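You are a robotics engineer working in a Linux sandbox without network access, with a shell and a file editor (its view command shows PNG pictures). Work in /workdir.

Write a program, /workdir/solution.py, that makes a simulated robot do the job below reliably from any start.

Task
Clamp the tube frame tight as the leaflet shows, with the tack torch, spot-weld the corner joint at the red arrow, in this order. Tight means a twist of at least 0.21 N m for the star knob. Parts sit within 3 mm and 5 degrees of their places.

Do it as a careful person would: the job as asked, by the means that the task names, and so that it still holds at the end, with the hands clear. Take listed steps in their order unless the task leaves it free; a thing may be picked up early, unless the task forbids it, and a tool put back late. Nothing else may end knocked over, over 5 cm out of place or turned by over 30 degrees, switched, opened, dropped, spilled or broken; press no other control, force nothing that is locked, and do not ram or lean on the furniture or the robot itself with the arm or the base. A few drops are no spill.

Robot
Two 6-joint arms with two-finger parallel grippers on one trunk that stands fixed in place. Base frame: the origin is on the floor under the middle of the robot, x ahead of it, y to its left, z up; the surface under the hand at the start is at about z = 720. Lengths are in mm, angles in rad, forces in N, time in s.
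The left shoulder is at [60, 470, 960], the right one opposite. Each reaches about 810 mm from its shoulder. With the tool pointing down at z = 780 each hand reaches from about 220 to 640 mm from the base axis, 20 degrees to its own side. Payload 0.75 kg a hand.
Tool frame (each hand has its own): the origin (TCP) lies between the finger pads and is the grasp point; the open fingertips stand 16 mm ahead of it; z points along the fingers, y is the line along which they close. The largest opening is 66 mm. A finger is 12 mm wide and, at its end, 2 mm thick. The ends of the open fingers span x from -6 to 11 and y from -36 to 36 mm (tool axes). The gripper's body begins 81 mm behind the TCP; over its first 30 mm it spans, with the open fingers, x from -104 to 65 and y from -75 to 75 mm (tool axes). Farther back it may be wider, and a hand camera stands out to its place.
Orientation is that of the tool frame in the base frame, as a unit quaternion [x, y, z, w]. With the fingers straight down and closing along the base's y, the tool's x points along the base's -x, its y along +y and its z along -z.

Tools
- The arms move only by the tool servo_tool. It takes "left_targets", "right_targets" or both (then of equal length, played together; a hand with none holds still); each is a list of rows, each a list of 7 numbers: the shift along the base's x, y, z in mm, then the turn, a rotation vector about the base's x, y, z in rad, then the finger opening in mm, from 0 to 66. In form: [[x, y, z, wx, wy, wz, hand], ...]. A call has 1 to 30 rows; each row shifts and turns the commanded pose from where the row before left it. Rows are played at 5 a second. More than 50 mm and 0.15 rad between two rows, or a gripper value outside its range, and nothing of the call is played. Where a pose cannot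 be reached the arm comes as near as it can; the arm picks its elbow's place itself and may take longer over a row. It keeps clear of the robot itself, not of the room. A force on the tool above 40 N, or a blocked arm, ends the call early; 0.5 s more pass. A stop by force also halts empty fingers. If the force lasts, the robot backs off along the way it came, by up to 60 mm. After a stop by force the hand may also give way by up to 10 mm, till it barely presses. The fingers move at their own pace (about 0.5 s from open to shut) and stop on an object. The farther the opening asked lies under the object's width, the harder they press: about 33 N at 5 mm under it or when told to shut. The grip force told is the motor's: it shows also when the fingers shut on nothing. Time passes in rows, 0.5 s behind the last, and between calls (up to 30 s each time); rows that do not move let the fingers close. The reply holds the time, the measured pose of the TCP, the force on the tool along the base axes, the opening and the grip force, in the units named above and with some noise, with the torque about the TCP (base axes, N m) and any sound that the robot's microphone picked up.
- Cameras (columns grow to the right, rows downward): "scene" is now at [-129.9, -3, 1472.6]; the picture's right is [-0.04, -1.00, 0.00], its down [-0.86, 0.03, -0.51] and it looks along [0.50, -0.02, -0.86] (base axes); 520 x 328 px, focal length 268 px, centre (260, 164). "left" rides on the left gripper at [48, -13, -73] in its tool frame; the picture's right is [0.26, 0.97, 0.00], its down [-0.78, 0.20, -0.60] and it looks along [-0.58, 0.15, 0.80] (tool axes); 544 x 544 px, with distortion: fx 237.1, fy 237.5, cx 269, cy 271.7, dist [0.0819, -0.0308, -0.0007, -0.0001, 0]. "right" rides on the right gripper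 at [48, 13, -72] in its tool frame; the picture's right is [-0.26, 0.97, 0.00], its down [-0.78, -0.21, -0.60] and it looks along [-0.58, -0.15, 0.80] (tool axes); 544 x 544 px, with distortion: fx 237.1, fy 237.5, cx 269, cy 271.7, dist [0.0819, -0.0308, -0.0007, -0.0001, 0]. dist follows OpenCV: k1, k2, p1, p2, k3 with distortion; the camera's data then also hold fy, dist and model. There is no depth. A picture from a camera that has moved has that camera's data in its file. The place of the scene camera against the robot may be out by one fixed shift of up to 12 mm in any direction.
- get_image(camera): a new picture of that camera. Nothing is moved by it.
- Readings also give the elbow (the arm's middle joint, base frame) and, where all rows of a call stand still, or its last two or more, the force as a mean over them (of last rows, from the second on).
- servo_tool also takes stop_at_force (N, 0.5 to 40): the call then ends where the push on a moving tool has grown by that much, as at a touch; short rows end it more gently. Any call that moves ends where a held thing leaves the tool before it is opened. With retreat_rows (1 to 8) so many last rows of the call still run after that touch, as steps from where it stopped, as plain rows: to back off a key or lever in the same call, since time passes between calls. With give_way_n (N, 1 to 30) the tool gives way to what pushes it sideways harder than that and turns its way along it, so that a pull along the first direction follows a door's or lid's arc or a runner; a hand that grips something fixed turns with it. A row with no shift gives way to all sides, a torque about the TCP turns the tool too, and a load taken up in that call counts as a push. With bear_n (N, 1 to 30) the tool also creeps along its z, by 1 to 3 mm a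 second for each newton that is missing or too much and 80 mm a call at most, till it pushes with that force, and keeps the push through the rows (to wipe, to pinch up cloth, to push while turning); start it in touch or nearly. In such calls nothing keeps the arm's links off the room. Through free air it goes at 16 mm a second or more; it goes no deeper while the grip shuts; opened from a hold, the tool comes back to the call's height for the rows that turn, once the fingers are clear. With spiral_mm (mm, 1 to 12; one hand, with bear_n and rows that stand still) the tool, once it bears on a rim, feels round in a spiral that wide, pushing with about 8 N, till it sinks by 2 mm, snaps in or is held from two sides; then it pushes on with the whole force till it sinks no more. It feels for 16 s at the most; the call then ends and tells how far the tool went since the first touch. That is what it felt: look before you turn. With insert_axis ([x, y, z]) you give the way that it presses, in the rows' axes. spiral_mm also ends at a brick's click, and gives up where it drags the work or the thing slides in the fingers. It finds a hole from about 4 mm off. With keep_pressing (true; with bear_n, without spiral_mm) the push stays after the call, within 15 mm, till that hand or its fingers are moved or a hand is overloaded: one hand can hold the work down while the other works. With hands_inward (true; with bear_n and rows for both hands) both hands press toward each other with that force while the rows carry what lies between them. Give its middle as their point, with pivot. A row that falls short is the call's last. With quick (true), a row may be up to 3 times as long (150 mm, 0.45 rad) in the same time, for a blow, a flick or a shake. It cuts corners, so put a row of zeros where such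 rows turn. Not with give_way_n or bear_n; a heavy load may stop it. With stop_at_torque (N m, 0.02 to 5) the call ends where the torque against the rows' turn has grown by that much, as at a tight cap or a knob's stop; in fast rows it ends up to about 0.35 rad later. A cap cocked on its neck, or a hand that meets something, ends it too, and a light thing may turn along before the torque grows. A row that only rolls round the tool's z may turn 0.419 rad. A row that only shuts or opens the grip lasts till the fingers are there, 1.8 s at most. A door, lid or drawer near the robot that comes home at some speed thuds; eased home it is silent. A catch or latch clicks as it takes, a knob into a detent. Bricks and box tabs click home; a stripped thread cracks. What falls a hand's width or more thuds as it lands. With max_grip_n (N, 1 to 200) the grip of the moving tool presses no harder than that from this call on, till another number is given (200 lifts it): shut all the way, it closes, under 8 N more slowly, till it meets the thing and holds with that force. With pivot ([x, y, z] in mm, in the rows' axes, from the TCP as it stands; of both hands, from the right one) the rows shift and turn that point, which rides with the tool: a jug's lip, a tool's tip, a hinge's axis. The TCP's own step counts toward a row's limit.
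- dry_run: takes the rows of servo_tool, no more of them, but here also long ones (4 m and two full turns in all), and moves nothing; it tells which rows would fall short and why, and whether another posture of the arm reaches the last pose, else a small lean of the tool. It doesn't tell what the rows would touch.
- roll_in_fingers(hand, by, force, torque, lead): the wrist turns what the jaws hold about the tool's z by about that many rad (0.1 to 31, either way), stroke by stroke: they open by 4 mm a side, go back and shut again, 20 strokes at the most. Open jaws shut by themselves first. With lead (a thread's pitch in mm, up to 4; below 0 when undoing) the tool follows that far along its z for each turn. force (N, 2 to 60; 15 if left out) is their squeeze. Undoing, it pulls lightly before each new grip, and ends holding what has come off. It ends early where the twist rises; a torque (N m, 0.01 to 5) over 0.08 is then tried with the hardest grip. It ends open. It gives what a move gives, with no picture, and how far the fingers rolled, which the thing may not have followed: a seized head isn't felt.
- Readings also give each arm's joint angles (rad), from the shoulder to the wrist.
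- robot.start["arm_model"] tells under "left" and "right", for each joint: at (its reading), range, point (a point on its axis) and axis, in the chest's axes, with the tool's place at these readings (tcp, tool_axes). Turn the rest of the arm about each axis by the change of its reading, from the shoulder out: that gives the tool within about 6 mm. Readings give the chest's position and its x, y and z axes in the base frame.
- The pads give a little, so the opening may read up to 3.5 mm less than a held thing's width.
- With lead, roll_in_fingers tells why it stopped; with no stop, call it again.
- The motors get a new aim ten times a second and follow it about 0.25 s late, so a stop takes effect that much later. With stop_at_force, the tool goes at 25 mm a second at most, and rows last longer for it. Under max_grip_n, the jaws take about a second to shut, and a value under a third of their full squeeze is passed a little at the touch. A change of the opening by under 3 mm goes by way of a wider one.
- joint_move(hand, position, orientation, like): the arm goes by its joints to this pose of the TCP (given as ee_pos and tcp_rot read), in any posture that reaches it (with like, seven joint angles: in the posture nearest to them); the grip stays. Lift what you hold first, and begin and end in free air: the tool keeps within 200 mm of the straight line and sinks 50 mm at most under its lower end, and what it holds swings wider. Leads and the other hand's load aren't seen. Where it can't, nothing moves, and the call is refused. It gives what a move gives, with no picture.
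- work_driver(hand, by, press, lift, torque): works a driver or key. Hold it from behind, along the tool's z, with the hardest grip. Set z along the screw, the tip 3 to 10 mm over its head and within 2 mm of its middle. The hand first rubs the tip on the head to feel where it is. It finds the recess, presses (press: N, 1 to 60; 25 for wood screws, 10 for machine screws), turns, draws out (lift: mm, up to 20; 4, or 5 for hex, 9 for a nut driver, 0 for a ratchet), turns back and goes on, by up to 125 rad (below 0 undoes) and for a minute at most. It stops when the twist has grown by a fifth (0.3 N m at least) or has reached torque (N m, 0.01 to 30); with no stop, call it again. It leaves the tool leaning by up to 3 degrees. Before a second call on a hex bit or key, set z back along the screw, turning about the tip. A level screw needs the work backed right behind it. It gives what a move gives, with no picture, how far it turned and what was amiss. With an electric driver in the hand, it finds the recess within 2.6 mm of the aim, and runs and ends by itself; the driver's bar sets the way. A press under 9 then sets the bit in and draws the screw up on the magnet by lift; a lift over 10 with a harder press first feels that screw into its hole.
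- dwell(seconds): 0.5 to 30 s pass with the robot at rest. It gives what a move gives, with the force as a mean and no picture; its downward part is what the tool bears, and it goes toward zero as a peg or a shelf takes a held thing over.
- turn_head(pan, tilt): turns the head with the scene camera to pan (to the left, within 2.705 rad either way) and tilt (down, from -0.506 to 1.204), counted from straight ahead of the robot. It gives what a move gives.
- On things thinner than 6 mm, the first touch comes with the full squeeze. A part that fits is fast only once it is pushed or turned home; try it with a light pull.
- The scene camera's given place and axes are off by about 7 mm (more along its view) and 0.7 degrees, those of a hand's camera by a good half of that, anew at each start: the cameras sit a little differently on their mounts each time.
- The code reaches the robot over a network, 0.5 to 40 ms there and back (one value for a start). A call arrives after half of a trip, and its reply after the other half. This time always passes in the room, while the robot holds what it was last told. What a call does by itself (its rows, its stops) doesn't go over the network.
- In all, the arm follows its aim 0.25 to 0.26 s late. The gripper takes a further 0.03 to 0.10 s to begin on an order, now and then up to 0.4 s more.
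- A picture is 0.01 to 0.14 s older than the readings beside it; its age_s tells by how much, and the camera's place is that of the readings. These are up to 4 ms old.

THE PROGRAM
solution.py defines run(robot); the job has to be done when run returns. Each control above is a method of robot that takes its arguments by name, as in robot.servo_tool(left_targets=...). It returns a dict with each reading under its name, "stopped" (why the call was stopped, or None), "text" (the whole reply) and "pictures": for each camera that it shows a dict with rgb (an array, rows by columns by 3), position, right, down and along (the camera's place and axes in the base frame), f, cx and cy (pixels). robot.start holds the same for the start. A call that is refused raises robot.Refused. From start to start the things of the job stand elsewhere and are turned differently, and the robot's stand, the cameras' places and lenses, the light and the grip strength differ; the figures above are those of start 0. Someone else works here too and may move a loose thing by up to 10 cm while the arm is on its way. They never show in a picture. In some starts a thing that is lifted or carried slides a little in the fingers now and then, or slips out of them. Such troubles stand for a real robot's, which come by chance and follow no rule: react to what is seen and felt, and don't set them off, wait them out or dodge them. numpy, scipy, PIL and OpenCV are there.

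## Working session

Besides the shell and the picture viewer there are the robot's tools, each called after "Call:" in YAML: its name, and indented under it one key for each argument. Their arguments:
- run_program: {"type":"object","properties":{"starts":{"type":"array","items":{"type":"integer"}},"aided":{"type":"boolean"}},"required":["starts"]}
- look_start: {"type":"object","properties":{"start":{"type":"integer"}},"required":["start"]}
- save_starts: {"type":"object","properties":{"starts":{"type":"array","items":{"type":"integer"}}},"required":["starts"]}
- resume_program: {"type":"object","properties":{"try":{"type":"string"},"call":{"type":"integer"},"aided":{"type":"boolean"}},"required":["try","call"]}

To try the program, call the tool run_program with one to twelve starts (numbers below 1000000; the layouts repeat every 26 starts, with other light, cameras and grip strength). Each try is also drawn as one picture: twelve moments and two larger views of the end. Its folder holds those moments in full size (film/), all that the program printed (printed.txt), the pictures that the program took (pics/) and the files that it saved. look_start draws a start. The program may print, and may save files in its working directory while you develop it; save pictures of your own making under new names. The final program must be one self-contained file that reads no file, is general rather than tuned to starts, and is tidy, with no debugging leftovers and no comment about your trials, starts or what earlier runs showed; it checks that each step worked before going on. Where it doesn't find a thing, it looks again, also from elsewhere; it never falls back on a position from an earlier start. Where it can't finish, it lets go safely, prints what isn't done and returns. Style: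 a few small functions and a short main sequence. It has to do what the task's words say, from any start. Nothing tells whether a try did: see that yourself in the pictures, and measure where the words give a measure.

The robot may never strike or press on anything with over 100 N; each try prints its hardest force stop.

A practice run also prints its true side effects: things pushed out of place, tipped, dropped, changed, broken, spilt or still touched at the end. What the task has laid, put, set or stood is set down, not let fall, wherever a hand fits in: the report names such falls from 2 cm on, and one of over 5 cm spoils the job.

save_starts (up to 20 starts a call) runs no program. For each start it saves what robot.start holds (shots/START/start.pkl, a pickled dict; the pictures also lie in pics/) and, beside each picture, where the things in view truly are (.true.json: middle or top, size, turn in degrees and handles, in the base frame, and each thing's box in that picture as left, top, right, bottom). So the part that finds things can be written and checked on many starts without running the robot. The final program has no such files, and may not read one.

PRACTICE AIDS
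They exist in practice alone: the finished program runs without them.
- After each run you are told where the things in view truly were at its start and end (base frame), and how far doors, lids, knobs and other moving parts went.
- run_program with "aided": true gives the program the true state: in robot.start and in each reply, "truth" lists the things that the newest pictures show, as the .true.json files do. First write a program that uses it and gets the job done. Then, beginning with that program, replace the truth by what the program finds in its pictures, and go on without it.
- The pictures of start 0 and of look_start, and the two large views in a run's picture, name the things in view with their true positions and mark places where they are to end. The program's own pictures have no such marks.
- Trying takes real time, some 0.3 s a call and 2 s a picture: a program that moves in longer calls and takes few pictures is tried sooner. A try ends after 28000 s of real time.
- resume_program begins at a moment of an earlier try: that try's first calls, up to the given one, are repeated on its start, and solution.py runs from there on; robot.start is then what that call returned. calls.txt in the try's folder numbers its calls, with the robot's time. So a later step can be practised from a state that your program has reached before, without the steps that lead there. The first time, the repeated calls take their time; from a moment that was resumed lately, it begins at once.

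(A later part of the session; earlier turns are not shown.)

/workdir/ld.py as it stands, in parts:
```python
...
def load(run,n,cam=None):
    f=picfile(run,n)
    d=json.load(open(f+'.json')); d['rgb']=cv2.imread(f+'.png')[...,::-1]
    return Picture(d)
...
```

```bash
cd /workdir && cat dbg.py; cat tmp/v2.py; cat lg.sh; cat tmp/ed.py; ls runs | tail -30
```

```text
import pickle, time, traceback, os, json
import numpy as np
class Logged:
    """dev wrapper: logs calls and replies without pixels"""
    def __init__(s, robot):
        s._r=robot; s.log=[]; s.start=robot.start; s.Refused=robot.Refused; s.n=0; s.extra=[]; s.t=robot.start.get('t',0); s.tr=robot.start.get('truth'); s.J=None; s.g=None
    def __getattr__(s,name):
        f=getattr(s._r,name)
        def call(**kw):
            rep=f(**kw); s.n+=1; s.t=rep.get('t',s.t)
            s.tr=rep.get('truth') or s.tr
            s.log.append((s.n,name,kw,{k:v for k,v in rep.items() if k!='pictures'}))
            for l in rep['text'].split('\n'):
                if any(w in l for w in ('sound','heard','click','thud','crack')): s.g['log']('SOUND',l)
            return rep
        return call
    def stamp(s): return f'[{s.n} {s.t:.0f}s]'
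    def note(s,**kw): s.extra.append((s.n,kw))
    def things(s):
        t=s.tr
        if not t: return []
        if isinstance(t,dict): t=t.get('things') or sum((v if isinstance(v,list) else v.get('things',[]) for v in t.values()),[])
        return t
    def truth(s,part):
        if not s.tr: return ''
        b=s.g['CELL'].base; o=np.linalg.inv(b)[:3,3]
        J=np.array([round((o[0]-15)/50)*50+15,round((o[1]-40)/50)*50+40,732])
        c=[t for t in s.things() if t['name']==part.kind]
        if not c: return 'T?'
        t=min(c,key=lambda t:np.linalg.norm(np.array(t['centre'])-J-part.pose[:3,3]))
        yaw=np.degrees(np.arctan2(part.pose[1,0],part.pose[0,0]))
        return f"T-err {part.pose[:3,3]-(np.array(t['centre'])-J)} yaw {(yaw-t['yaw']+90)%180-90:.1f} tilt {t.get('tilt')}/{np.degrees(np.arccos(min(part.pose[2,2],1))):.1f}"
    def checkpoint(s,cell):
        r=cell.robot
        cell.robot=None
        for a in cell.arms: a.robot=None
        st=dict(cell={k:v for k,v in cell.__dict__.items() if k not in('arms','left','right','parts','gone')},
                parts=[dict(p.__dict__) for p in cell.parts],
                arms=[{k:(v if k!='load' else (cell.parts.index(v) if v in cell.parts else None)) for k,v in a.__dict__.items() if k not in('reply','way_back')} for a in cell.arms])
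        cell.robot=r
        for a in cell.arms: a.robot=r
        pickle.dump(st,open(f'state_{s.n}.pkl','wb')); s.g['log']('CHECKPOINT',s.n,'t',s.t); s.dump()
    def dump(s): pickle.dump((s.log,s.extra),open('log.pkl','wb'))
def restore(g,robot,f):
    st=pickle.load(open(f,'rb'))
    cell=g['Cell'].__new__(g['Cell']); cell.__dict__.update(st['cell']); cell.robot=robot; cell.parts=[]; cell.gone=[]
    for d in st['parts']:
        p=g['Part'](d['kind'],d['pose']); p.__dict__.update(d); cell.parts.append(p)
    cell.button=g['Part']('start button',st['button']) if st.get('button') is not None else None
    cell.arms=[]
    for d in st['arms']:
        a=g['Arm'].__new__(g['Arm']); a.__dict__.update(d); a.robot=robot; a.load=None if d['load'] is None else cell.parts[d['load']]; a.reply=robot.start; cell.arms.append(a)
    cell.left,cell.right=cell.arms
    return cell
def run(robot,g):
    robot=Logged(robot); robot.g=g; g['LOG']=open('dbg.txt','w'); t0=time.time()
    try:
        if robot.start.get('t',0)>0 and 'RESUME' in g:
            g['CELL']=cell=restore(g,robot,g['RESUME']); g['resumed'](cell)
        else:
            g['CELL']=cell=g['Cell'](robot); g['job'](cell)
    except BaseException:
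        traceback.print_exc(file=g['LOG']); print(traceback.format_exc()[-400:])
    finally:
        robot.dump(); print('real',round(time.time()-t0),'s'); g['LOG'].close()
def _yaw(s,part):
    t=s.log[-1][3].get('truth')
    if not t: return ''
    b=s.g['CELL'].base; o=np.linalg.inv(b)[:3,3]
    J=np.array([round((o[0]-15)/50)*50+15,round((o[1]-40)/50)*50+40,732])
    c=[x for x in t if x['name']==part.kind and np.linalg.norm(np.array(x['centre'])-J-part.pose[:3,3])<30]
    return [(x['yaw'],x['centre'][2]-732) for x in c]
Logged.yaw=_yaw
def _torch(s):
    rep=next(l[3] for l in s.log[::-1] if 'right_ee_pos' in l[3]); t=rep.get('truth') or []
    g=s.g; b=g['CELL'].base; o=np.linalg.inv(b)[:3,3]
    J=np.array([round((o[0]-15)/50)*50+15,round((o[1]-40)/50)*50+40,732])
    R=g['CELL'].right; q=R.backward(_read(rep,'right')); out=[(R.pose_at(q)@R.hold@g['MOUTH'])[:3,3],rep['right_ft_force'][2]] if R.load else []
    return out+[(x['yaw'],x['tilt'],np.array(x['handles'][0])-J) for x in t if x['name']=='tack torch']
def _read(rep,side):
    from scipy.spatial.transform import Rotation
    P=np.eye(4); P[:3,3]=rep[side+'_ee_pos']; P[:3,:3]=Rotation.from_quat(rep[side+'_tcp_rot']).as_matrix(); return P
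Logged.torch=_torch
import sys,pickle,glob; sys.path.insert(0,'/workdir')
import numpy as np
np.set_printoptions(precision=1,suppress=True,linewidth=200)
run=glob.glob('/workdir/runs/'+sys.argv[1]+'*')[0]
log,_=pickle.load(open(run+'/log.pkl','rb'))
for n,name,kw,r in log:
    if int(sys.argv[2])<=n<=int(sys.argv[3]) and name!='get_image':
        side='left' if 'left_targets' in kw or kw.get('hand')=='left' else 'right'
        rows=np.array(kw.get(side+'_targets',[[0]*7]))
        print(n,name[:5],side[0],len(rows),'sum',rows[:,:3].sum(0),'pos',np.array(r[side+'_ee_pos']),'F',np.array(r[side+'_ft_force']),'w',r[side+'_grip_width'],'q',np.round(r[side+'_joint angles'],3)[[0,1,3,4,5,6]].tolist(),r['stopped'] or '')
#!/bin/bash
# lg.sh RUN pattern [width]
cat /workdir/runs/$1*/dbg.txt | sed 's/array//g; s/np.float64//g; s/ \+/ /g; s/\[ /[/g; s/ \]/]/g' | grep -E "$2" | cut -c1-${3:-150}
import glob
def path(f): return glob.glob('/workdir/src/'+f+'*')[0]
def sub(f,a,b,cnt=1):
    f=path(f); s=open(f).read(); assert a in s,(f,a); open(f,'w').write(s.replace(a,b,cnt))
def between(f,a,b,new):
    """replace from the start of a up to (not including) b; b None = to the end"""
    f=path(f); s=open(f).read(); i=s.index(a); j=len(s) if b is None else s.index(b,i+1); open(f,'w').write(s[:i]+new+s[j:])
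045_start17
046_start17
047_start0
048_start13
048_start20
048_start9
049_start39
049_start46
050_start39
050_start46
051_start27
051_start28
051_start29
051_start32
051_start33
051_start35
051_start42
051_start43
052_start53
052_start54
052_start55
052_start56
052_start57
052_start60
052_start61
052_start62
052_start63
052_start64
052_start66
052_start67
```

```bash
cd /workdir && ./lg.sh 052_start53 '.' 170 | sed -n '92,118p;149,185p'
```

```text
[199 326s] wiggle [0.71 -0.32 -0.13 0.7 -0.13 -1.03]
[200 327s] press [0.9 -0.22 0.37 0.9 -0.04 -0.53]
[201 327s] watch 0.83 (64, 53, 0, 0) [0. 0. -0.06 -0. 0.01 0.] T-err [0.36 0.02 -0.47] yaw 0.1 tilt 0/0.2
[201 327s] in? [1.33 -0.12 0.82 1.33 0.17 0.25]
[208 334s] check 0.84 (270, 266, 0, 0) [0.03 0.11 -1.67 0.03 -0.21 -1.24] T-err [-1. -0.05 -1.46] yaw -0.1 tilt 0/0.2
[208 334s] CHECKPOINT 208 t 334.0
[208 334s] LEG cross tube [0. -50.] from [195. 334. -2.] left s -20.0 lean 24.0 cost [5.99 0.14 2.34] True
[210 338s] refind cross tube [0.93 0.84 0.35] (162, 140, 24, 7) [-1.93 0.53 -0. 0. 0. -0.06] T-err [1.47 0.24 -0.] yaw 0.1 tilt 0/0.0
[212 340s] refind cross tube [0.81] (108, 87, 0, 0) [-0. 0.21 -0. 0. 0. -0.03] T-err [1.44 0.03 -0.] yaw 0.1 tilt 0/0.0
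[219 347s] gripped 19.0 [1.88 -0.47 0.68] 33.1
[221 349s] watch 0.6 (55, 33, 15, 9) [-0.65 -0.48 0.02 -0. 0.18 0.46] T-err [0.35 -0.2 -0.13] yaw 0.5 tilt 0/0.4
[223 353s] watch 0.52 (58, 45, 16, 6) [2.76 -0. 0.29 -0. -4.11 0.01] T-err [-3.06 1.01 -3.43] yaw 2.9 tilt 11/3.7
[225 354s] watch 0.26 (58, 46, 16, 3) [2.05 0. 0.29 -0. -4.24 0.01] T-err [-3.36 0.24 -3.68] yaw 2.8 tilt 11/3.8
[225 354s] watch 0.35 (58, 46, 16, 4) [2.42 0.05 0.33 -0. -4.49 -0.03] T-err [-2.99 0.29 -3.64] yaw 2.7 tilt 11/4.0
[225 354s] steer [-1.08 1.57 -3.67 -1.09 0.92 -3.52]
[226 356s] steer [-1.05 -1.02 0.69 -1.05 -0.95 0.96]
[227 361s] wiggle [-0.97 -1.86 7.18 -0.97 -2.36 7.49]
[228 362s] wiggle [-0.63 -1.74 6.92 -0.63 -1.85 7.59]
[229 363s] wiggle [-0.67 -1.5 7.18 -0.67 -1.48 7.89]
[230 365s] wiggle [1.34 -1.81 6.22 1.33 -3.28 7.07]
[231 366s] wiggle [1.85 -1.94 6.38 1.84 -3.49 7.17]
[233 369s] press [0.43 -1.63 6.36 0.43 -2.24 6.66]
[234 370s] press [0.42 -1.58 6.37 0.41 -2.46 6.66]
[235 370s] press [0.5 -1.55 6.28 0.5 -2.38 6.57]
[236 370s] watch 0.32 (57, 18, 0, 0) [-0.09 0. 0.8 -0. -1.44 0.] T-err [-5.62 -0.26 -2.43] yaw 0.6 tilt 7/2.3
[236 370s] watch 0.84 (60, 55, 0, 0) [-0.34 0.12 1.95 0. -9.53 -0.08] T-err [-5.8 -0.13 -1.27] yaw 0.6 tilt 7/5.8
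[236 370s] in? [-1.37 -0.61 0.7 -2.19 -1.81 16.86]
[272 420s] watch 0.61 (60, 55, 16, 7) [1.82 0.01 1.2 -0. -4.49 0.01] T-err [-1.77 -0.92 -0.88] yaw 0.8 tilt 2/0.1
[274 422s] watch 0.61 (60, 56, 16, 7) [1.83 0.01 1.14 -0. -4.5 0.01] T-err [-1.53 -0.31 -1.06] yaw 0.1 tilt 5/3.5
[274 422s] steer [1.24 0.54 0.01 1.24 0.8 -0.24]
[275 426s] wiggle [5.57 -13.65 46.27 5.43 -14.52 52.78]
[276 427s] wiggle [6.89 -14.14 49.39 6.73 -14.7 56.52]
[277 428s] wiggle [3.75 -4.2 24.92 3.72 -4.14 27.87]
[278 430s] wiggle [3.08 -11.07 37.99 3.01 -10.91 42.56]
[279 432s] wiggle [2.58 -11.25 37.79 2.52 -11.41 42.36]
[281 434s] press [4.33 -8.75 38.31 4.25 -9.15 43.15]
[282 435s] press [4.25 -8.81 38.1 4.18 -9.2 42.94]
[283 436s] press [3.26 -8.05 35.77 3.2 -8.08 40.31]
[284 436s] watch 0.95 (60, 57, 16, 15) [1.39 0. 0.96 -0. -3.69 0.01] T-err [-2.59 -1.18 0.9] yaw -0.1 tilt 3/3.0
[284 436s] in? [2.56 -7.48 36.77 2.55 -7.89 39.05]
[292 446s] check 0.84 (209, 209, 0, 0) [1.35 0.59 -1.89 0.56 -3.7 13.3] T-err [-2. -0.54 -4.34] yaw -0.6 tilt 7/5.5
[292 446s] AGAIN the cross tube is not in its seat
[312 477s] knob? [0 -110] [-111.07 -119.84] 6.471424 T-err [41.93 -26.84 32.] yaw 55.0 tilt 0/0.0
[314 479s] knob? [-111.07 -119.84] [-153.07 -93.84] 48.579876 T-err [-0.07 -0.84 0.] yaw 55.0 tilt 0/0.0
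[314 479s] survey [('tac', 61, -420, 90, -1), ('cla', 96, 459, -7, 173), ('cro', 121, 385, -2, 0), ('cro', 0, -52, 16, -2), ('sho', -81, -391, -2, -3), ('sho', 236, -253,
[314 479s] LEG cross tube [0. -50.] from [-0. -52. 16.] right s -20.0 lean -10.0 cost [2.25 0.33 1.24] True
[318 487s] refind cross tube [0.84 0.78 -0.06] (267, 255, 16, 0) [-0.27 0.26 2.03 -0. -1.92 0.35] T-err [-2.45 -0.27 -2.35] yaw -0.2 tilt 7/7.4
[320 489s] refind cross tube [0.84] (108, 106, 0, 0) [0. -0.14 -0. 0. -0. -0.] T-err [-2.45 -0.41 -2.35] yaw -0.2 tilt 7/7.4
[323 492s] gripped 19.0 [-0.32 -0.12 -1.06] 32.8
[325 494s] watch 0.0 (75, 69, 8, 0) [0.01 0.21 -0.07 0. -0.82 0.18] T-err [-3.88 -0.36 -2.36] yaw 0.1 tilt 7/8.3
[325 494s] watch 0.93 (75, 70, 8, 8) [1.37 0.31 0.48 0. -1.63 0.29] T-err [-2.6 -0.28 -1.65] yaw 0.2 tilt 7/9.1
[327 496s] watch 0.89 (75, 67, 8, 8) [0.06 0. -0.08 0. 0. -0.] T-err [-1.95 -0.38 -1.21] yaw -0.0 tilt 2/0.2
[329 498s] watch 0.89 (75, 67, 8, 8) [0.03 0. -0.04 -0. 0.03 -0.01] T-err [-2.55 0.16 -1.88] yaw 0.2 tilt 2/3.4
[329 498s] steer [-0.99 -0.15 -2.45 -0.99 0.34 -3.16]
[330 503s] wiggle [-0.97 -0.19 2.13 -0.97 0.57 1.83]
[331 504s] press [-0.87 -0.19 2.43 -0.87 0.57 2.13]
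[332 505s] press [-0.67 -0.28 2.63 -0.67 0.47 2.33]
[333 505s] press [-0.62 -0.29 2.6 -0.62 0.47 2.62]
[334 505s] watch 0.84 (75, 74, 0, 0) [0. 0. -0.02 -0. -0.06 -0.01] T-err [-2.24 0.25 -1.18] yaw 0.3 tilt 2/0.1
[334 505s] in? [-1.22 -0.13 2.62 -1.22 0.64 3.02]
[341 513s] check 0.84 (270, 265, 0, 0) [0.04 -0.09 -1.71 0.03 0.21 -1.16] T-err [0. 0.06 -1.43] yaw 0.1 tilt 0/0.2
[341 513s] CHECKPOINT 341 t 513.2
[341 513s] LEG cross tube [0. 50.] from [121. 385. -2.] left s -20.0 lean 0.0 cost [1.99 0.08 1.23] True
[344 522s] refind cross tube [0.99 0.92 0.93] (162, 160, 24, 24) [-1.64 -0.82 -0. 0. 0. -0.32] T-err [-0.34 -0.42 -0.] yaw -0.2 tilt 0/0.0
```

```bash
cd /workdir && ./lg.sh 052_start64 '.' 170 | grep -v calib | sed -n '1,90p'
```

```text
[4 4s] survey [('tac', 62, -420, 90, 0), ('cla', 73, 505, -7, 22), ('lon', 16, 226, -2, 5), ('lon', 48, 292, -2, 1), ('cro', 152, 387, -2, 175), ('cro', -74, 391, -2, 168
[52 108s] knob? [-90 -340] [-106. -369.] 47.65611 T-err [-1. 0. 0.] yaw 1.0 tilt 0/0.0
[56 113s] knob? [80 -310] [37. -255.] 50.773743 T-err [-0. 0. 0.] yaw -79.0 tilt 0/0.0
[56 113s] survey [('tac', 62, -420, 90, 0), ('cla', 73, 505, -7, 22), ('lon', 17, 226, -2, 5), ('lon', 48, 292, -2, 1), ('cro', 152, 387, -2, 175), ('cro', -74, 391, -2, 
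[56 113s] LEG long tube [-90. 0.] from [17. 226. -2.] left s 0.0 lean 0.0 cost [1.39 0.13 1.18] True
[59 121s] refind long tube [0.95 0.89 0.89] (279, 266, 8, 8) [-0.77 0.06 -0. 0. -0. -0.05] T-err [-1.22 -0.03 -0.] yaw -0.2 tilt 0/0.0
[61 123s] refind long tube [0.84] (154, 141, 0, 0) [-0. -0.46 -0. -0. -0. 0.11] T-err [-1.18 -0.49 -0.] yaw -0.1 tilt 0/0.0
[64 126s] gripped 19.2 [-1.89 -0.57 -0.] 32.8
[66 128s] watch 0.96 (121, 116, 8, 8) [-0.79 -0.16 -0.44 -0. -0.14 -0.19] T-err [-1.55 -0.64 -0.33] yaw -0.2 tilt 0/0.4
[68 134s] watch 0.96 (121, 116, 8, 8) [0.18 0. -0.43 -0. -0.18 -0.05] T-err [0.37 2.27 -0.23] yaw -0.5 tilt 1/0.6
[70 135s] watch 0.98 (121, 118, 7, 7) [0.22 0. -0.31 -0. -0.12 -0.04] T-err [0.06 1.58 -0.78] yaw -0.3 tilt 2/1.8
[70 135s] steer [-0.3 -2.19 -3.52 -0.31 -3.79 -3.63]
[71 137s] steer [-3.1 -1.53 -0.45 -3.12 -2.23 -3.53]
[72 138s] steer [-0.85 0.89 -2.3 -0.85 0.21 -1.8]
[73 142s] wiggle [-1.48 0.62 1.8 -1.48 0.57 0.83]
[74 143s] press [-1.65 0.73 2.99 -1.66 0.67 1.1]
[75 144s] press [-1.42 1.33 2.83 -1.43 0.38 1.41]
[76 144s] press [-1.56 0.43 3.29 -1.57 0.38 1.4]
[77 144s] watch 0.84 (120, 118, 0, 0) [-0. 0. -0.46 -0. -0.02 -0.03] T-err [-0.03 1.66 -0.93] yaw 0.0 tilt 1/0.4
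[77 144s] in? [-1.72 -0.11 3.13 -1.73 0.01 1.01]
[84 152s] check 0.84 (562, 551, 0, 0) [-0.04 -0.34 -0.63 -0.04 0.44 -1.89] T-err [0.05 0. -1.26] yaw 0.1 tilt 0/0.2
[84 152s] CHECKPOINT 84 t 151.6
[84 152s] LEG long tube [90. 0.] from [48. 292. -2.] left s 0.0 lean -28.0 cost [4.69 0.17 2.68] True
[86 157s] refind long tube [1. 0.94 0.94] (321, 321, 16, 15) [0.99 0.2 -0. 0. -0. 0.02] T-err [0.83 -0.15 -0.] yaw 0.1 tilt 0/0.0
[88 159s] refind long tube [0.] (321, 321, 16, 15) [-0. 0. 0. 0. -0. -0.] T-err [94.83 -9.15 -0.] yaw 0.1 tilt 0/0.0
[88 159s] AGAIN the long tube is not where it was
[94 169s] found 2 long tube [-45.51 300.65 -3.63] 2.05 False False T-err [0.49 -0.35 -1.63] yaw -0.1 tilt 0/0.0
[94 169s] survey [('tac', 62, -420, 90, 0), ('cla', 73, 506, -7, 22), ('cro', 152, 387, -2, 175), ('cro', -74, 391, -2, 168), ('cro', -70, 335, -2, 0), ('cro', 168, 341, 
[94 169s] LEG long tube [90. 0.] from [-46. 301. -4.] left s 25.0 lean -20.0 cost [10.06 5.19 2.86] True
[96 181s] refind long tube [1. 0.94 0.94] (191, 191, 8, 8) [-0.44 0.19 -0. -0. -0. -0.01] T-err [0.05 -0.17 -1.63] yaw -0.1 tilt 0/0.0
[98 184s] refind long tube [0.84] (149, 149, 0, 0) [0. -0.49 -0. -0. -0. 0.01] T-err [0.06 -0.65 -1.63] yaw -0.1 tilt 0/0.0
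[101 187s] gripped 19.5 [1.23 1.83 -0.03] 32.9
[103 189s] watch 0.99 (116, 115, 8, 7) [1.13 -0.42 0.25 0. -0.19 0.65] T-err [-1.65 -0.7 -1.95] yaw -0.4 tilt 8/8.9
[107 204s] watch 0.84 (116, 97, 8, 8) [0.2 0.01 0.43 -0. 0.1 -0.04] T-err [0. 2.61 -1.62] yaw 0.3 tilt 2/0.7
[109 205s] watch 0.84 (116, 97, 8, 8) [0.2 0.01 0.51 -0. 0.11 -0.04] T-err [0.67 2.39 -1.36] yaw -0.1 tilt 2/1.5
[109 205s] steer [2.31 3.6 -8.41 2.3 3.29 -5.75]
[110 207s] steer [0.44 2.48 -5.52 0.44 0.67 -5.46]
[111 208s] steer [0.22 2.79 1.34 0.21 1.15 1.82]
[112 210s] steer [0.36 0.84 -0.68 0.36 0.99 -0.16]
[113 214s] wiggle [1.61 -2.89 4.02 1.59 -0.79 1.49]
[114 214s] press [-3.51 -6.02 12.64 -3.54 -4.1 8.47]
[115 215s] press [-3.09 -4.52 12.98 -3.1 -4.65 10.16]
[116 216s] press [-1.65 -4.3 7.26 -1.67 -2.54 5.32]
[117 216s] watch 0.8 (117, 94, 8, 8) [0.82 0.01 1.05 -0. 0.56 -0.05] T-err [0.48 3.32 -0.37] yaw 0.1 tilt 0/1.0
[117 216s] in? [-0.8 -2.91 8.85 -0.83 -2.24 4.41]
[120 219s] watch 0.83 (117, 97, 8, 8) [0.95 0. 1.04 -0. 0.7 -0.05] T-err [0.56 3.08 -1.] yaw -0.0 tilt 1/0.3
[122 221s] watch 0.82 (117, 96, 8, 8) [0.87 0. 1.02 -0. 0.66 -0.05] T-err [0.43 2.97 -0.87] yaw -0.3 tilt 1/1.4
[122 221s] steer [1.81 4.36 -5.84 1.8 2.96 -3.38]
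[123 222s] steer [-1.37 -1.51 1.43 -1.38 0.1 0.13]
[124 226s] wiggle [1.74 -2.94 4. 1.73 -0.64 2.42]
[125 227s] wiggle [0.18 -2.93 3.47 0.17 -0.81 1.93]
[126 228s] press [1.42 -1.67 1.15 1.42 -0.5 1.47]
[127 229s] press [1.52 -1.97 0.75 1.51 -0.8 1.07]
[128 229s] watch 0.81 (117, 95, 8, 8) [1.29 0.01 1.52 -0.01 2.39 -0.07] T-err [0.6 3.31 -0.81] yaw 0.2 tilt 1/1.7
[128 229s] in? [2.08 -1.14 7.03 1.93 -0.02 -2.64]
[131 232s] watch 0.0 (116, 96, 8, 0) [0.15 0.01 1.31 -0.01 3.38 -0.02] T-err [0.62 2.1 -1.13] yaw 0.0 tilt 1/1.0
[131 232s] watch 0.94 (117, 110, 8, 8) [-0.44 0.42 0.3 -0.01 1.56 -0.44] T-err [0.21 1.55 -2.16] yaw -0.4 tilt 1/0.9
[133 234s] watch 0.93 (116, 108, 8, 8) [-0.29 0.01 -0.06 -0. -0.09 -0.02] T-err [-0.53 1.24 -2.63] yaw -0.2 tilt 2/1.0
[133 234s] steer [1.08 4.16 -4.72 1.05 3.06 -0.06]
[134 236s] steer [2.8 -0.15 -8.35 2.79 2.36 -6.5]
[135 237s] steer [-1.66 -2.63 7.08 -1.66 -3.04 5.31]
[136 239s] steer [0.74 0.17 -0.25 0.74 0.16 -0.31]
[137 242s] wiggle [0.95 -0.3 0.94 0.95 -0.57 0.12]
[138 243s] press [-0.67 -1.49 6.42 -0.67 -1.93 6.69]
[139 244s] press [-0.62 -0.75 5.8 -0.63 -1.99 5.59]
[140 244s] press [-0.13 -1.43 5.32 -0.14 -2.5 6.03]
[141 244s] watch 0.96 (117, 112, 8, 8) [0.05 0. 0.01 -0. -0.48 -0.03] T-err [0.19 1.31 -2.4] yaw -0.3 tilt 0/0.5
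[141 244s] in? [0.4 -0.48 4.39 0.38 -2. 6.82]
[144 248s] watch 0.9 (117, 105, 8, 8) [0.13 0. 0.03 -0. -0.46 -0.04] T-err [-0.25 1.63 -2.08] yaw 0.2 tilt 0/0.4
[146 249s] watch 0.91 (117, 106, 8, 8) [0.03 0. 0.02 -0. -0.49 -0.04] T-err [-0.35 1.09 -2.57] yaw -0.3 tilt 2/1.6
[146 249s] steer [1.85 3.43 -3.34 1.84 1.48 -1.28]
[147 251s] steer [-0.44 0.76 -1.89 -0.44 0.44 -1.72]
[148 254s] wiggle [-1.12 -1.38 4.93 -1.13 -0.74 2.58]
[149 256s] wiggle [-0.57 -0.3 4.4 -0.57 -0.08 2.49]
[150 256s] wiggle [-0.31 0.17 4.95 -0.32 -0.24 2.57]
[151 258s] wiggle [-0.89 -1.44 4.21 -0.89 -0.96 2.38]
[152 259s] wiggle [-1.74 -2.49 3.78 -1.74 -0.86 2.48]
[153 260s] cut short left stopped in row 2 (left hand): the force on the tool passed its limit at 40 N (the readings are from after the stop); the commanded pose is now t
[154 261s] press [-3.02 -3.12 13.26 -3.04 -2.42 10.1]
[155 262s] press [-2.6 -1.39 11.55 -2.61 -2.54 8.79]
[156 262s] press [-2.6 -1.19 11.55 -2.61 -2.34 8.79]
[157 262s] watch 0.96 (117, 112, 8, 8) [0.1 0. -0.07 -0. -1.02 -0.04] T-err [-0.06 1.72 -1.91] yaw -0.2 tilt 0/0.4
[157 262s] in? [-2.27 -0.38 9.99 -2.27 -1.66 10.19]
[167 274s] check 0.84 (515, 509, 0, 0) [-0.18 0.6 6.62 -0.26 0.32 -0.45] T-err [-0.46 6. -0.92] yaw -0.0 tilt 1/1.3
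[167 274s] AGAIN the long tube is not in its seat
[169 280s] survey [('tac', 62, -420, 90, 0), ('cla', 73, 505, -7, 22), ('cro', 152, 387, -2, 175), ('cro', -74, 391, -2, 168), ('cro', -70, 334, -2, 0), ('cro', 169, 341,
[169 280s] LEG long tube [90. 0.] from [90. 0. 13.] left s 25.0 lean -28.0 cost [5.56 0.87 1.61] True
[173 288s] refind long tube [1. 0.94 0.89] (583, 553, 16, 16) [-5.9 -0.07 -0.36 -0. 0.04 -0.01] T-err [-0.4 0.1 -1.15] yaw -0.1 tilt 1/1.3
[175 290s] refind long tube [0.84] (158, 155, 0, 0) [-0. -0.31 -0. -0. -0. -0.08] T-err [-0.09 0.1 -1.15] yaw -0.1 tilt 1/1.3
[179 294s] gripped 19.2 [-1.51 -0.45 1.14] 33.6
```

```bash
cd /workdir && cat ld.py tmp/slips.py show.py; ls runs/052_start53 | head -30; ls runs/052_start53/pics | sed -n 100,120p; python3 - <<'E'
import pickle
log,ex=pickle.load(open('/workdir/runs/052_start53/log.pkl','rb'))
for n,name,kw,r in log:
    if n in (221,223,225,236): print(n,name,[t for t in r.get('truth',[]) if t['name']=='cross tube'])
E
```

```text
import sys,json,pickle,glob,os; sys.path.insert(0,'/workdir')
from lib import *
np.set_printoptions(precision=2,suppress=True,linewidth=200)
_c={}
def picfile(run,n):
    if run not in _c:
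        log,_=pickle.load(open(run+'/log.pkl','rb'))
        fs=sorted((f for f in glob.glob(run+'/pics/*.png') if not os.path.basename(f).startswith('000')),key=lambda f:int(os.path.basename(f).split('_')[0]))
        ns=[l[0] for l in log if l[1]=='get_image']
        _c[run]=dict(zip(ns,fs[len(fs)-len(ns):]))
    return _c[run][n][:-4]
def load(run,n,cam=None):
    f=picfile(run,n)
    d=json.load(open(f+'.json')); d['rgb']=cv2.imread(f+'.png')[...,::-1]
    return Picture(d)
def save(f,im): cv2.imwrite('/workdir/tmp/'+f,np.ascontiguousarray(np.clip(im,0,255).astype(np.uint8)[...,::-1]))
def ortho(pic,pose,x0,x1,y0,y1,res,gamma=1.0,step=10):
    """image of the plane z=0 of pose; x to the right, y up; grid"""
    X,Y=np.meshgrid(np.arange(x0,x1,res),np.arange(y1,y0,-res))
    uv=pic.project(apply(pose,np.stack([X,Y,0*X],-1).reshape(-1,3))).reshape(*X.shape,2).astype(np.float32)
    im=cv2.remap(pic.rgb,uv,None,cv2.INTER_CUBIC); im=(255*(np.clip(im,0,255)/255)**gamma).astype(np.uint8)
    ov=im.copy()
    for x in range(int(np.ceil(x0/step))*step,int(x1),step):
        u=int(round((x-x0)/res)); cv2.line(ov,(u,0),(u,im.shape[0]),(0,255,0) if x%50 else (255,0,255),1)
    for y in range(int(np.ceil(y0/step))*step,int(y1),step):
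        v=int(round((y1-y)/res)); cv2.line(ov,(0,v),(im.shape[1],v),(0,255,0) if y%50 else (255,0,255),1)
    im=cv2.addWeighted(im,.75,ov,.25,0)
    for x in range(int(np.ceil(x0/50))*50,int(x1),50): cv2.putText(im,str(x),(int((x-x0)/res),12),0,.4,(255,255,0),1)
    for y in range(int(np.ceil(y0/50))*50,int(y1),50): cv2.putText(im,str(y),(0,int((y1-y)/res)),0,.4,(255,255,0),1)
    return im
def tile(ims,cols):
    H=max(i.shape[0] for i in ims);W=max(i.shape[1] for i in ims); rows=(len(ims)+cols-1)//cols
    M=np.zeros((rows*H,cols*W,3),np.uint8)
    for k,i in enumerate(ims): M[k//cols*H:k//cols*H+i.shape[0],k%cols*W:k%cols*W+i.shape[1]]=np.clip(i,0,255)
    return M
import sys,glob,pickle,numpy as np
np.set_printoptions(precision=0,suppress=True,linewidth=200)
for run in sorted(r for pat in sys.argv[1:] for r in glob.glob('/workdir/runs/'+pat+'*')):
    try: log,_=pickle.load(open(run+'/log.pkl','rb'))
    except Exception: continue
    for i,(n,name,kw,rep) in enumerate(log):
        st=rep.get('stopped')
        if st and not any(w in st for w in ('force','torque','blocked')):
            side='left' if 'left_targets' in kw else 'right'
            prev=[l for l in log[:i] if side+'_ee_pos' in l[3]]
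            k=max(j for j,l in enumerate(prev) if l[3][side+'_grip_width']>36)
            g=prev[k+1][3]
            print(run[-12:],n,side,st[-42:],'| grip at',np.array(g[side+'_ee_pos']),'w',g[side+'_grip_width'],'t+%.1f'%(rep['t']-g['t']),'calls',len(prev)-k,'start',np.array(prev[-1][3][side+'_ee_pos'])-g[side+'_ee_pos'],'end',np.array(rep[side+'_ee_pos'])-g[side+'_ee_pos'],'dur %.1f'%(rep['t']-prev[-1][3]['t']),'rows',len(kw.get(side+'_targets',[])))
"""show.py run n1 n2 ... : hand pictures with the model (as it was before the fit) drawn in"""
import sys; sys.path.insert(0,'/workdir')
from ld import *
def looks(run):
    log,ex=pickle.load(open(run+'/log.pkl','rb')); return log,{n:e for n,e in ex if e['kind']=='look'}
def hidden(pic,e):
    for side in (-1, 1):
        points = apply(inv(e['mount']), finger(side, e['width']+.7))
        for near in (points[:len(points) // 2], points[len(points) // 3:]):
            cv2.fillConvexPoly(pic.hidden, cv2.convexHull(pic.pixels(near[near[:, 2] > 5]).round().astype(np.int32)), 1.0)
    pic.hidden = cv2.dilate(pic.hidden, np.ones((3, 3)))
def getpic(run,n,L):
    p=load(run,n)
    if n in L: p.pose=L[n]['cam']; hidden(p,L[n])
    return p
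def draw(p,parts,k=1.,mask=True,gamma=.8):
    im=(255*(cv2.resize(p.rgb,None,fx=k,fy=k,interpolation=cv2.INTER_CUBIC).clip(0,255)/255)**gamma).astype(np.uint8)
    for kind,pose in parts:
        pt=Part(kind,pose); a,b,c=pt.half
        if kind=='star knob': e=np.array([(r*np.cos(t),r*np.sin(t),c) for t in np.arange(0,6.28,.2) for r in (4,16)])
        else: e=box_edges(pt,apply(inv(pose),p.pose[:3,3]))[0][:,0]
        X=apply(inv(p.pose)@pose,e); X=X[X[:,2]>10]
        for u,v in (p.pixels(X)+.5)*k-.5:
            if 0<=u<im.shape[1]-1 and 0<=v<im.shape[0]-1: im[int(round(v)),int(round(u))]=(255,0,255) if kind!='clamp bar' else (0,255,0)
    if mask:
        cs,_=cv2.findContours(cv2.resize(p.hidden,None,fx=k,fy=k,interpolation=0).astype(np.uint8),cv2.RETR_LIST,cv2.CHAIN_APPROX_NONE); cv2.drawContours(im,cs,-1,(0,120,0),1)
    return im[::-1,::-1].copy()
if __name__=='__main__':
    a=sys.argv[1:]; k=1.;cols=3
    if a[0].startswith('-'): k,cols=map(float,a.pop(0)[1:].split(',')); cols=int(cols)
    run=glob.glob(f'/workdir/runs/{int(a[0]):03d}_start{a[0].split(":")[1]}' if ':' in a[0] and 0 else (f'/workdir/runs/{int(a[0].split(":")[0]):03d}_start'+(a[0].split(':')[1] if ':' in a[0] else '*')))[0]
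    log,L=looks(run); ims=[]
    for n in map(int,a[1:]):
        p=getpic(run,n,L); im=draw(p,L[n]['parts'] if n in L else [],k)
        if p.rgb.shape[0]!=p.rgb.shape[1]: im=im[::-1,::-1].copy()
        cv2.putText(im,str(n),(4,16),0,.6,(255,255,0),2); ims.append(im)
    save('a.png',tile(ims,cols))
calls.txt
dbg.txt
film
film.png
log.pkl
pics
printed.txt
solution.py
state_106.pkl
state_135.pkl
state_183.pkl
state_208.pkl
state_341.pkl
state_366.pkl
state_396.pkl
state_421.pkl
state_446.pkl
state_474.pkl
state_510.pkl
state_564.pkl
state_597.pkl
state_723.pkl
state_842.pkl
131_left.png
133_left.json
133_left.png
141_left.json
141_left.png
144_left.json
144_left.png
146_left.json
146_left.png
152_left.json
152_left.png
158_left.json
158_left.png
160_left.json
160_left.png
163_left.json
163_left.png
165_left.json
165_left.png
172_left.json
172_left.png
221 get_image [{'name': 'cross tube', 'centre': [414.0, -160.0, 742.0], 'size': [159.0, 20.0, 20.0], 'yaw': -180.0, 'tilt': 0, 'foot_top_z': [732.0, 752.0]}, {'name': 'cross tube', 'centre': [609.0, 323.0, 758.0], 'size': [159.0, 20.0, 20.0], 'yaw': -7.0, 'tilt': 0, 'foot_top_z': [747.0, 768.0]}, {'name': 'cross tube', 'centre': [416.0, 140.0, 742.0], 'size': [159.0, 20.0, 20.0], 'yaw': 0.0, 'tilt': 0, 'foot_top_z': [732.0, 752.0]}, {'name': 'cross tube', 'centre': [535.0, 375.0, 730.0], 'size': [159.0, 20.0, 20.0], 'yaw': 0.0, 'tilt': 0, 'foot_top_z': [720.0, 740.0]}]
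223 get_image [{'name': 'cross tube', 'centre': [414.0, -160.0, 742.0], 'size': [159.0, 20.0, 20.0], 'yaw': -180.0, 'tilt': 0, 'foot_top_z': [732.0, 752.0]}, {'name': 'cross tube', 'centre': [435.0, -59.0, 783.0], 'size': [159.0, 20.0, 20.0], 'yaw': -3.0, 'tilt': 11, 'foot_top_z': [758.0, 808.0]}, {'name': 'cross tube', 'centre': [416.0, 140.0, 742.0], 'size': [159.0, 20.0, 20.0], 'yaw': 0.0, 'tilt': 0, 'foot_top_z': [732.0, 752.0]}, {'name': 'cross tube', 'centre': [535.0, 375.0, 730.0], 'size': [159.0, 20.0, 20.0], 'yaw': 0.0, 'tilt': 0, 'foot_top_z': [720.0, 740.0]}]
225 get_image [{'name': 'cross tube', 'centre': [414.0, -160.0, 742.0], 'size': [159.0, 20.0, 20.0], 'yaw': -180.0, 'tilt': 0, 'foot_top_z': [732.0, 752.0]}, {'name': 'cross tube', 'centre': [421.0, -59.0, 775.0], 'size': [159.0, 20.0, 20.0], 'yaw': -3.0, 'tilt': 11, 'foot_top_z': [750.0, 800.0]}, {'name': 'cross tube', 'centre': [416.0, 140.0, 742.0], 'size': [159.0, 20.0, 20.0], 'yaw': 0.0, 'tilt': 0, 'foot_top_z': [732.0, 752.0]}, {'name': 'cross tube', 'centre': [535.0, 375.0, 730.0], 'size': [159.0, 20.0, 20.0], 'yaw': 0.0, 'tilt': 0, 'foot_top_z': [720.0, 740.0]}]
236 get_image [{'name': 'cross tube', 'centre': [414.0, -160.0, 742.0], 'size': [159.0, 20.0, 20.0], 'yaw': -180.0, 'tilt': 0, 'foot_top_z': [732.0, 752.0]}, {'name': 'cross tube', 'centre': [418.0, -61.0, 752.0], 'size': [159.0, 20.0, 20.0], 'yaw': -1.0, 'tilt': 7, 'foot_top_z': [732.0, 772.0]}, {'name': 'cross tube', 'centre': [416.0, 140.0, 742.0], 'size': [159.0, 20.0, 20.0], 'yaw': 0.0, 'tilt': 0, 'foot_top_z': [732.0, 752.0]}, {'name': 'cross tube', 'centre': [535.0, 375.0, 730.0], 'size': [159.0, 20.0, 20.0], 'yaw': 0.0, 'tilt': 0, 'foot_top_z': [720.0, 740.0]}]
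```

```bash
cd /workdir && python3 show.py -1,3 52:53 221 223 225 236 239 241
```

```text
(no output)
```

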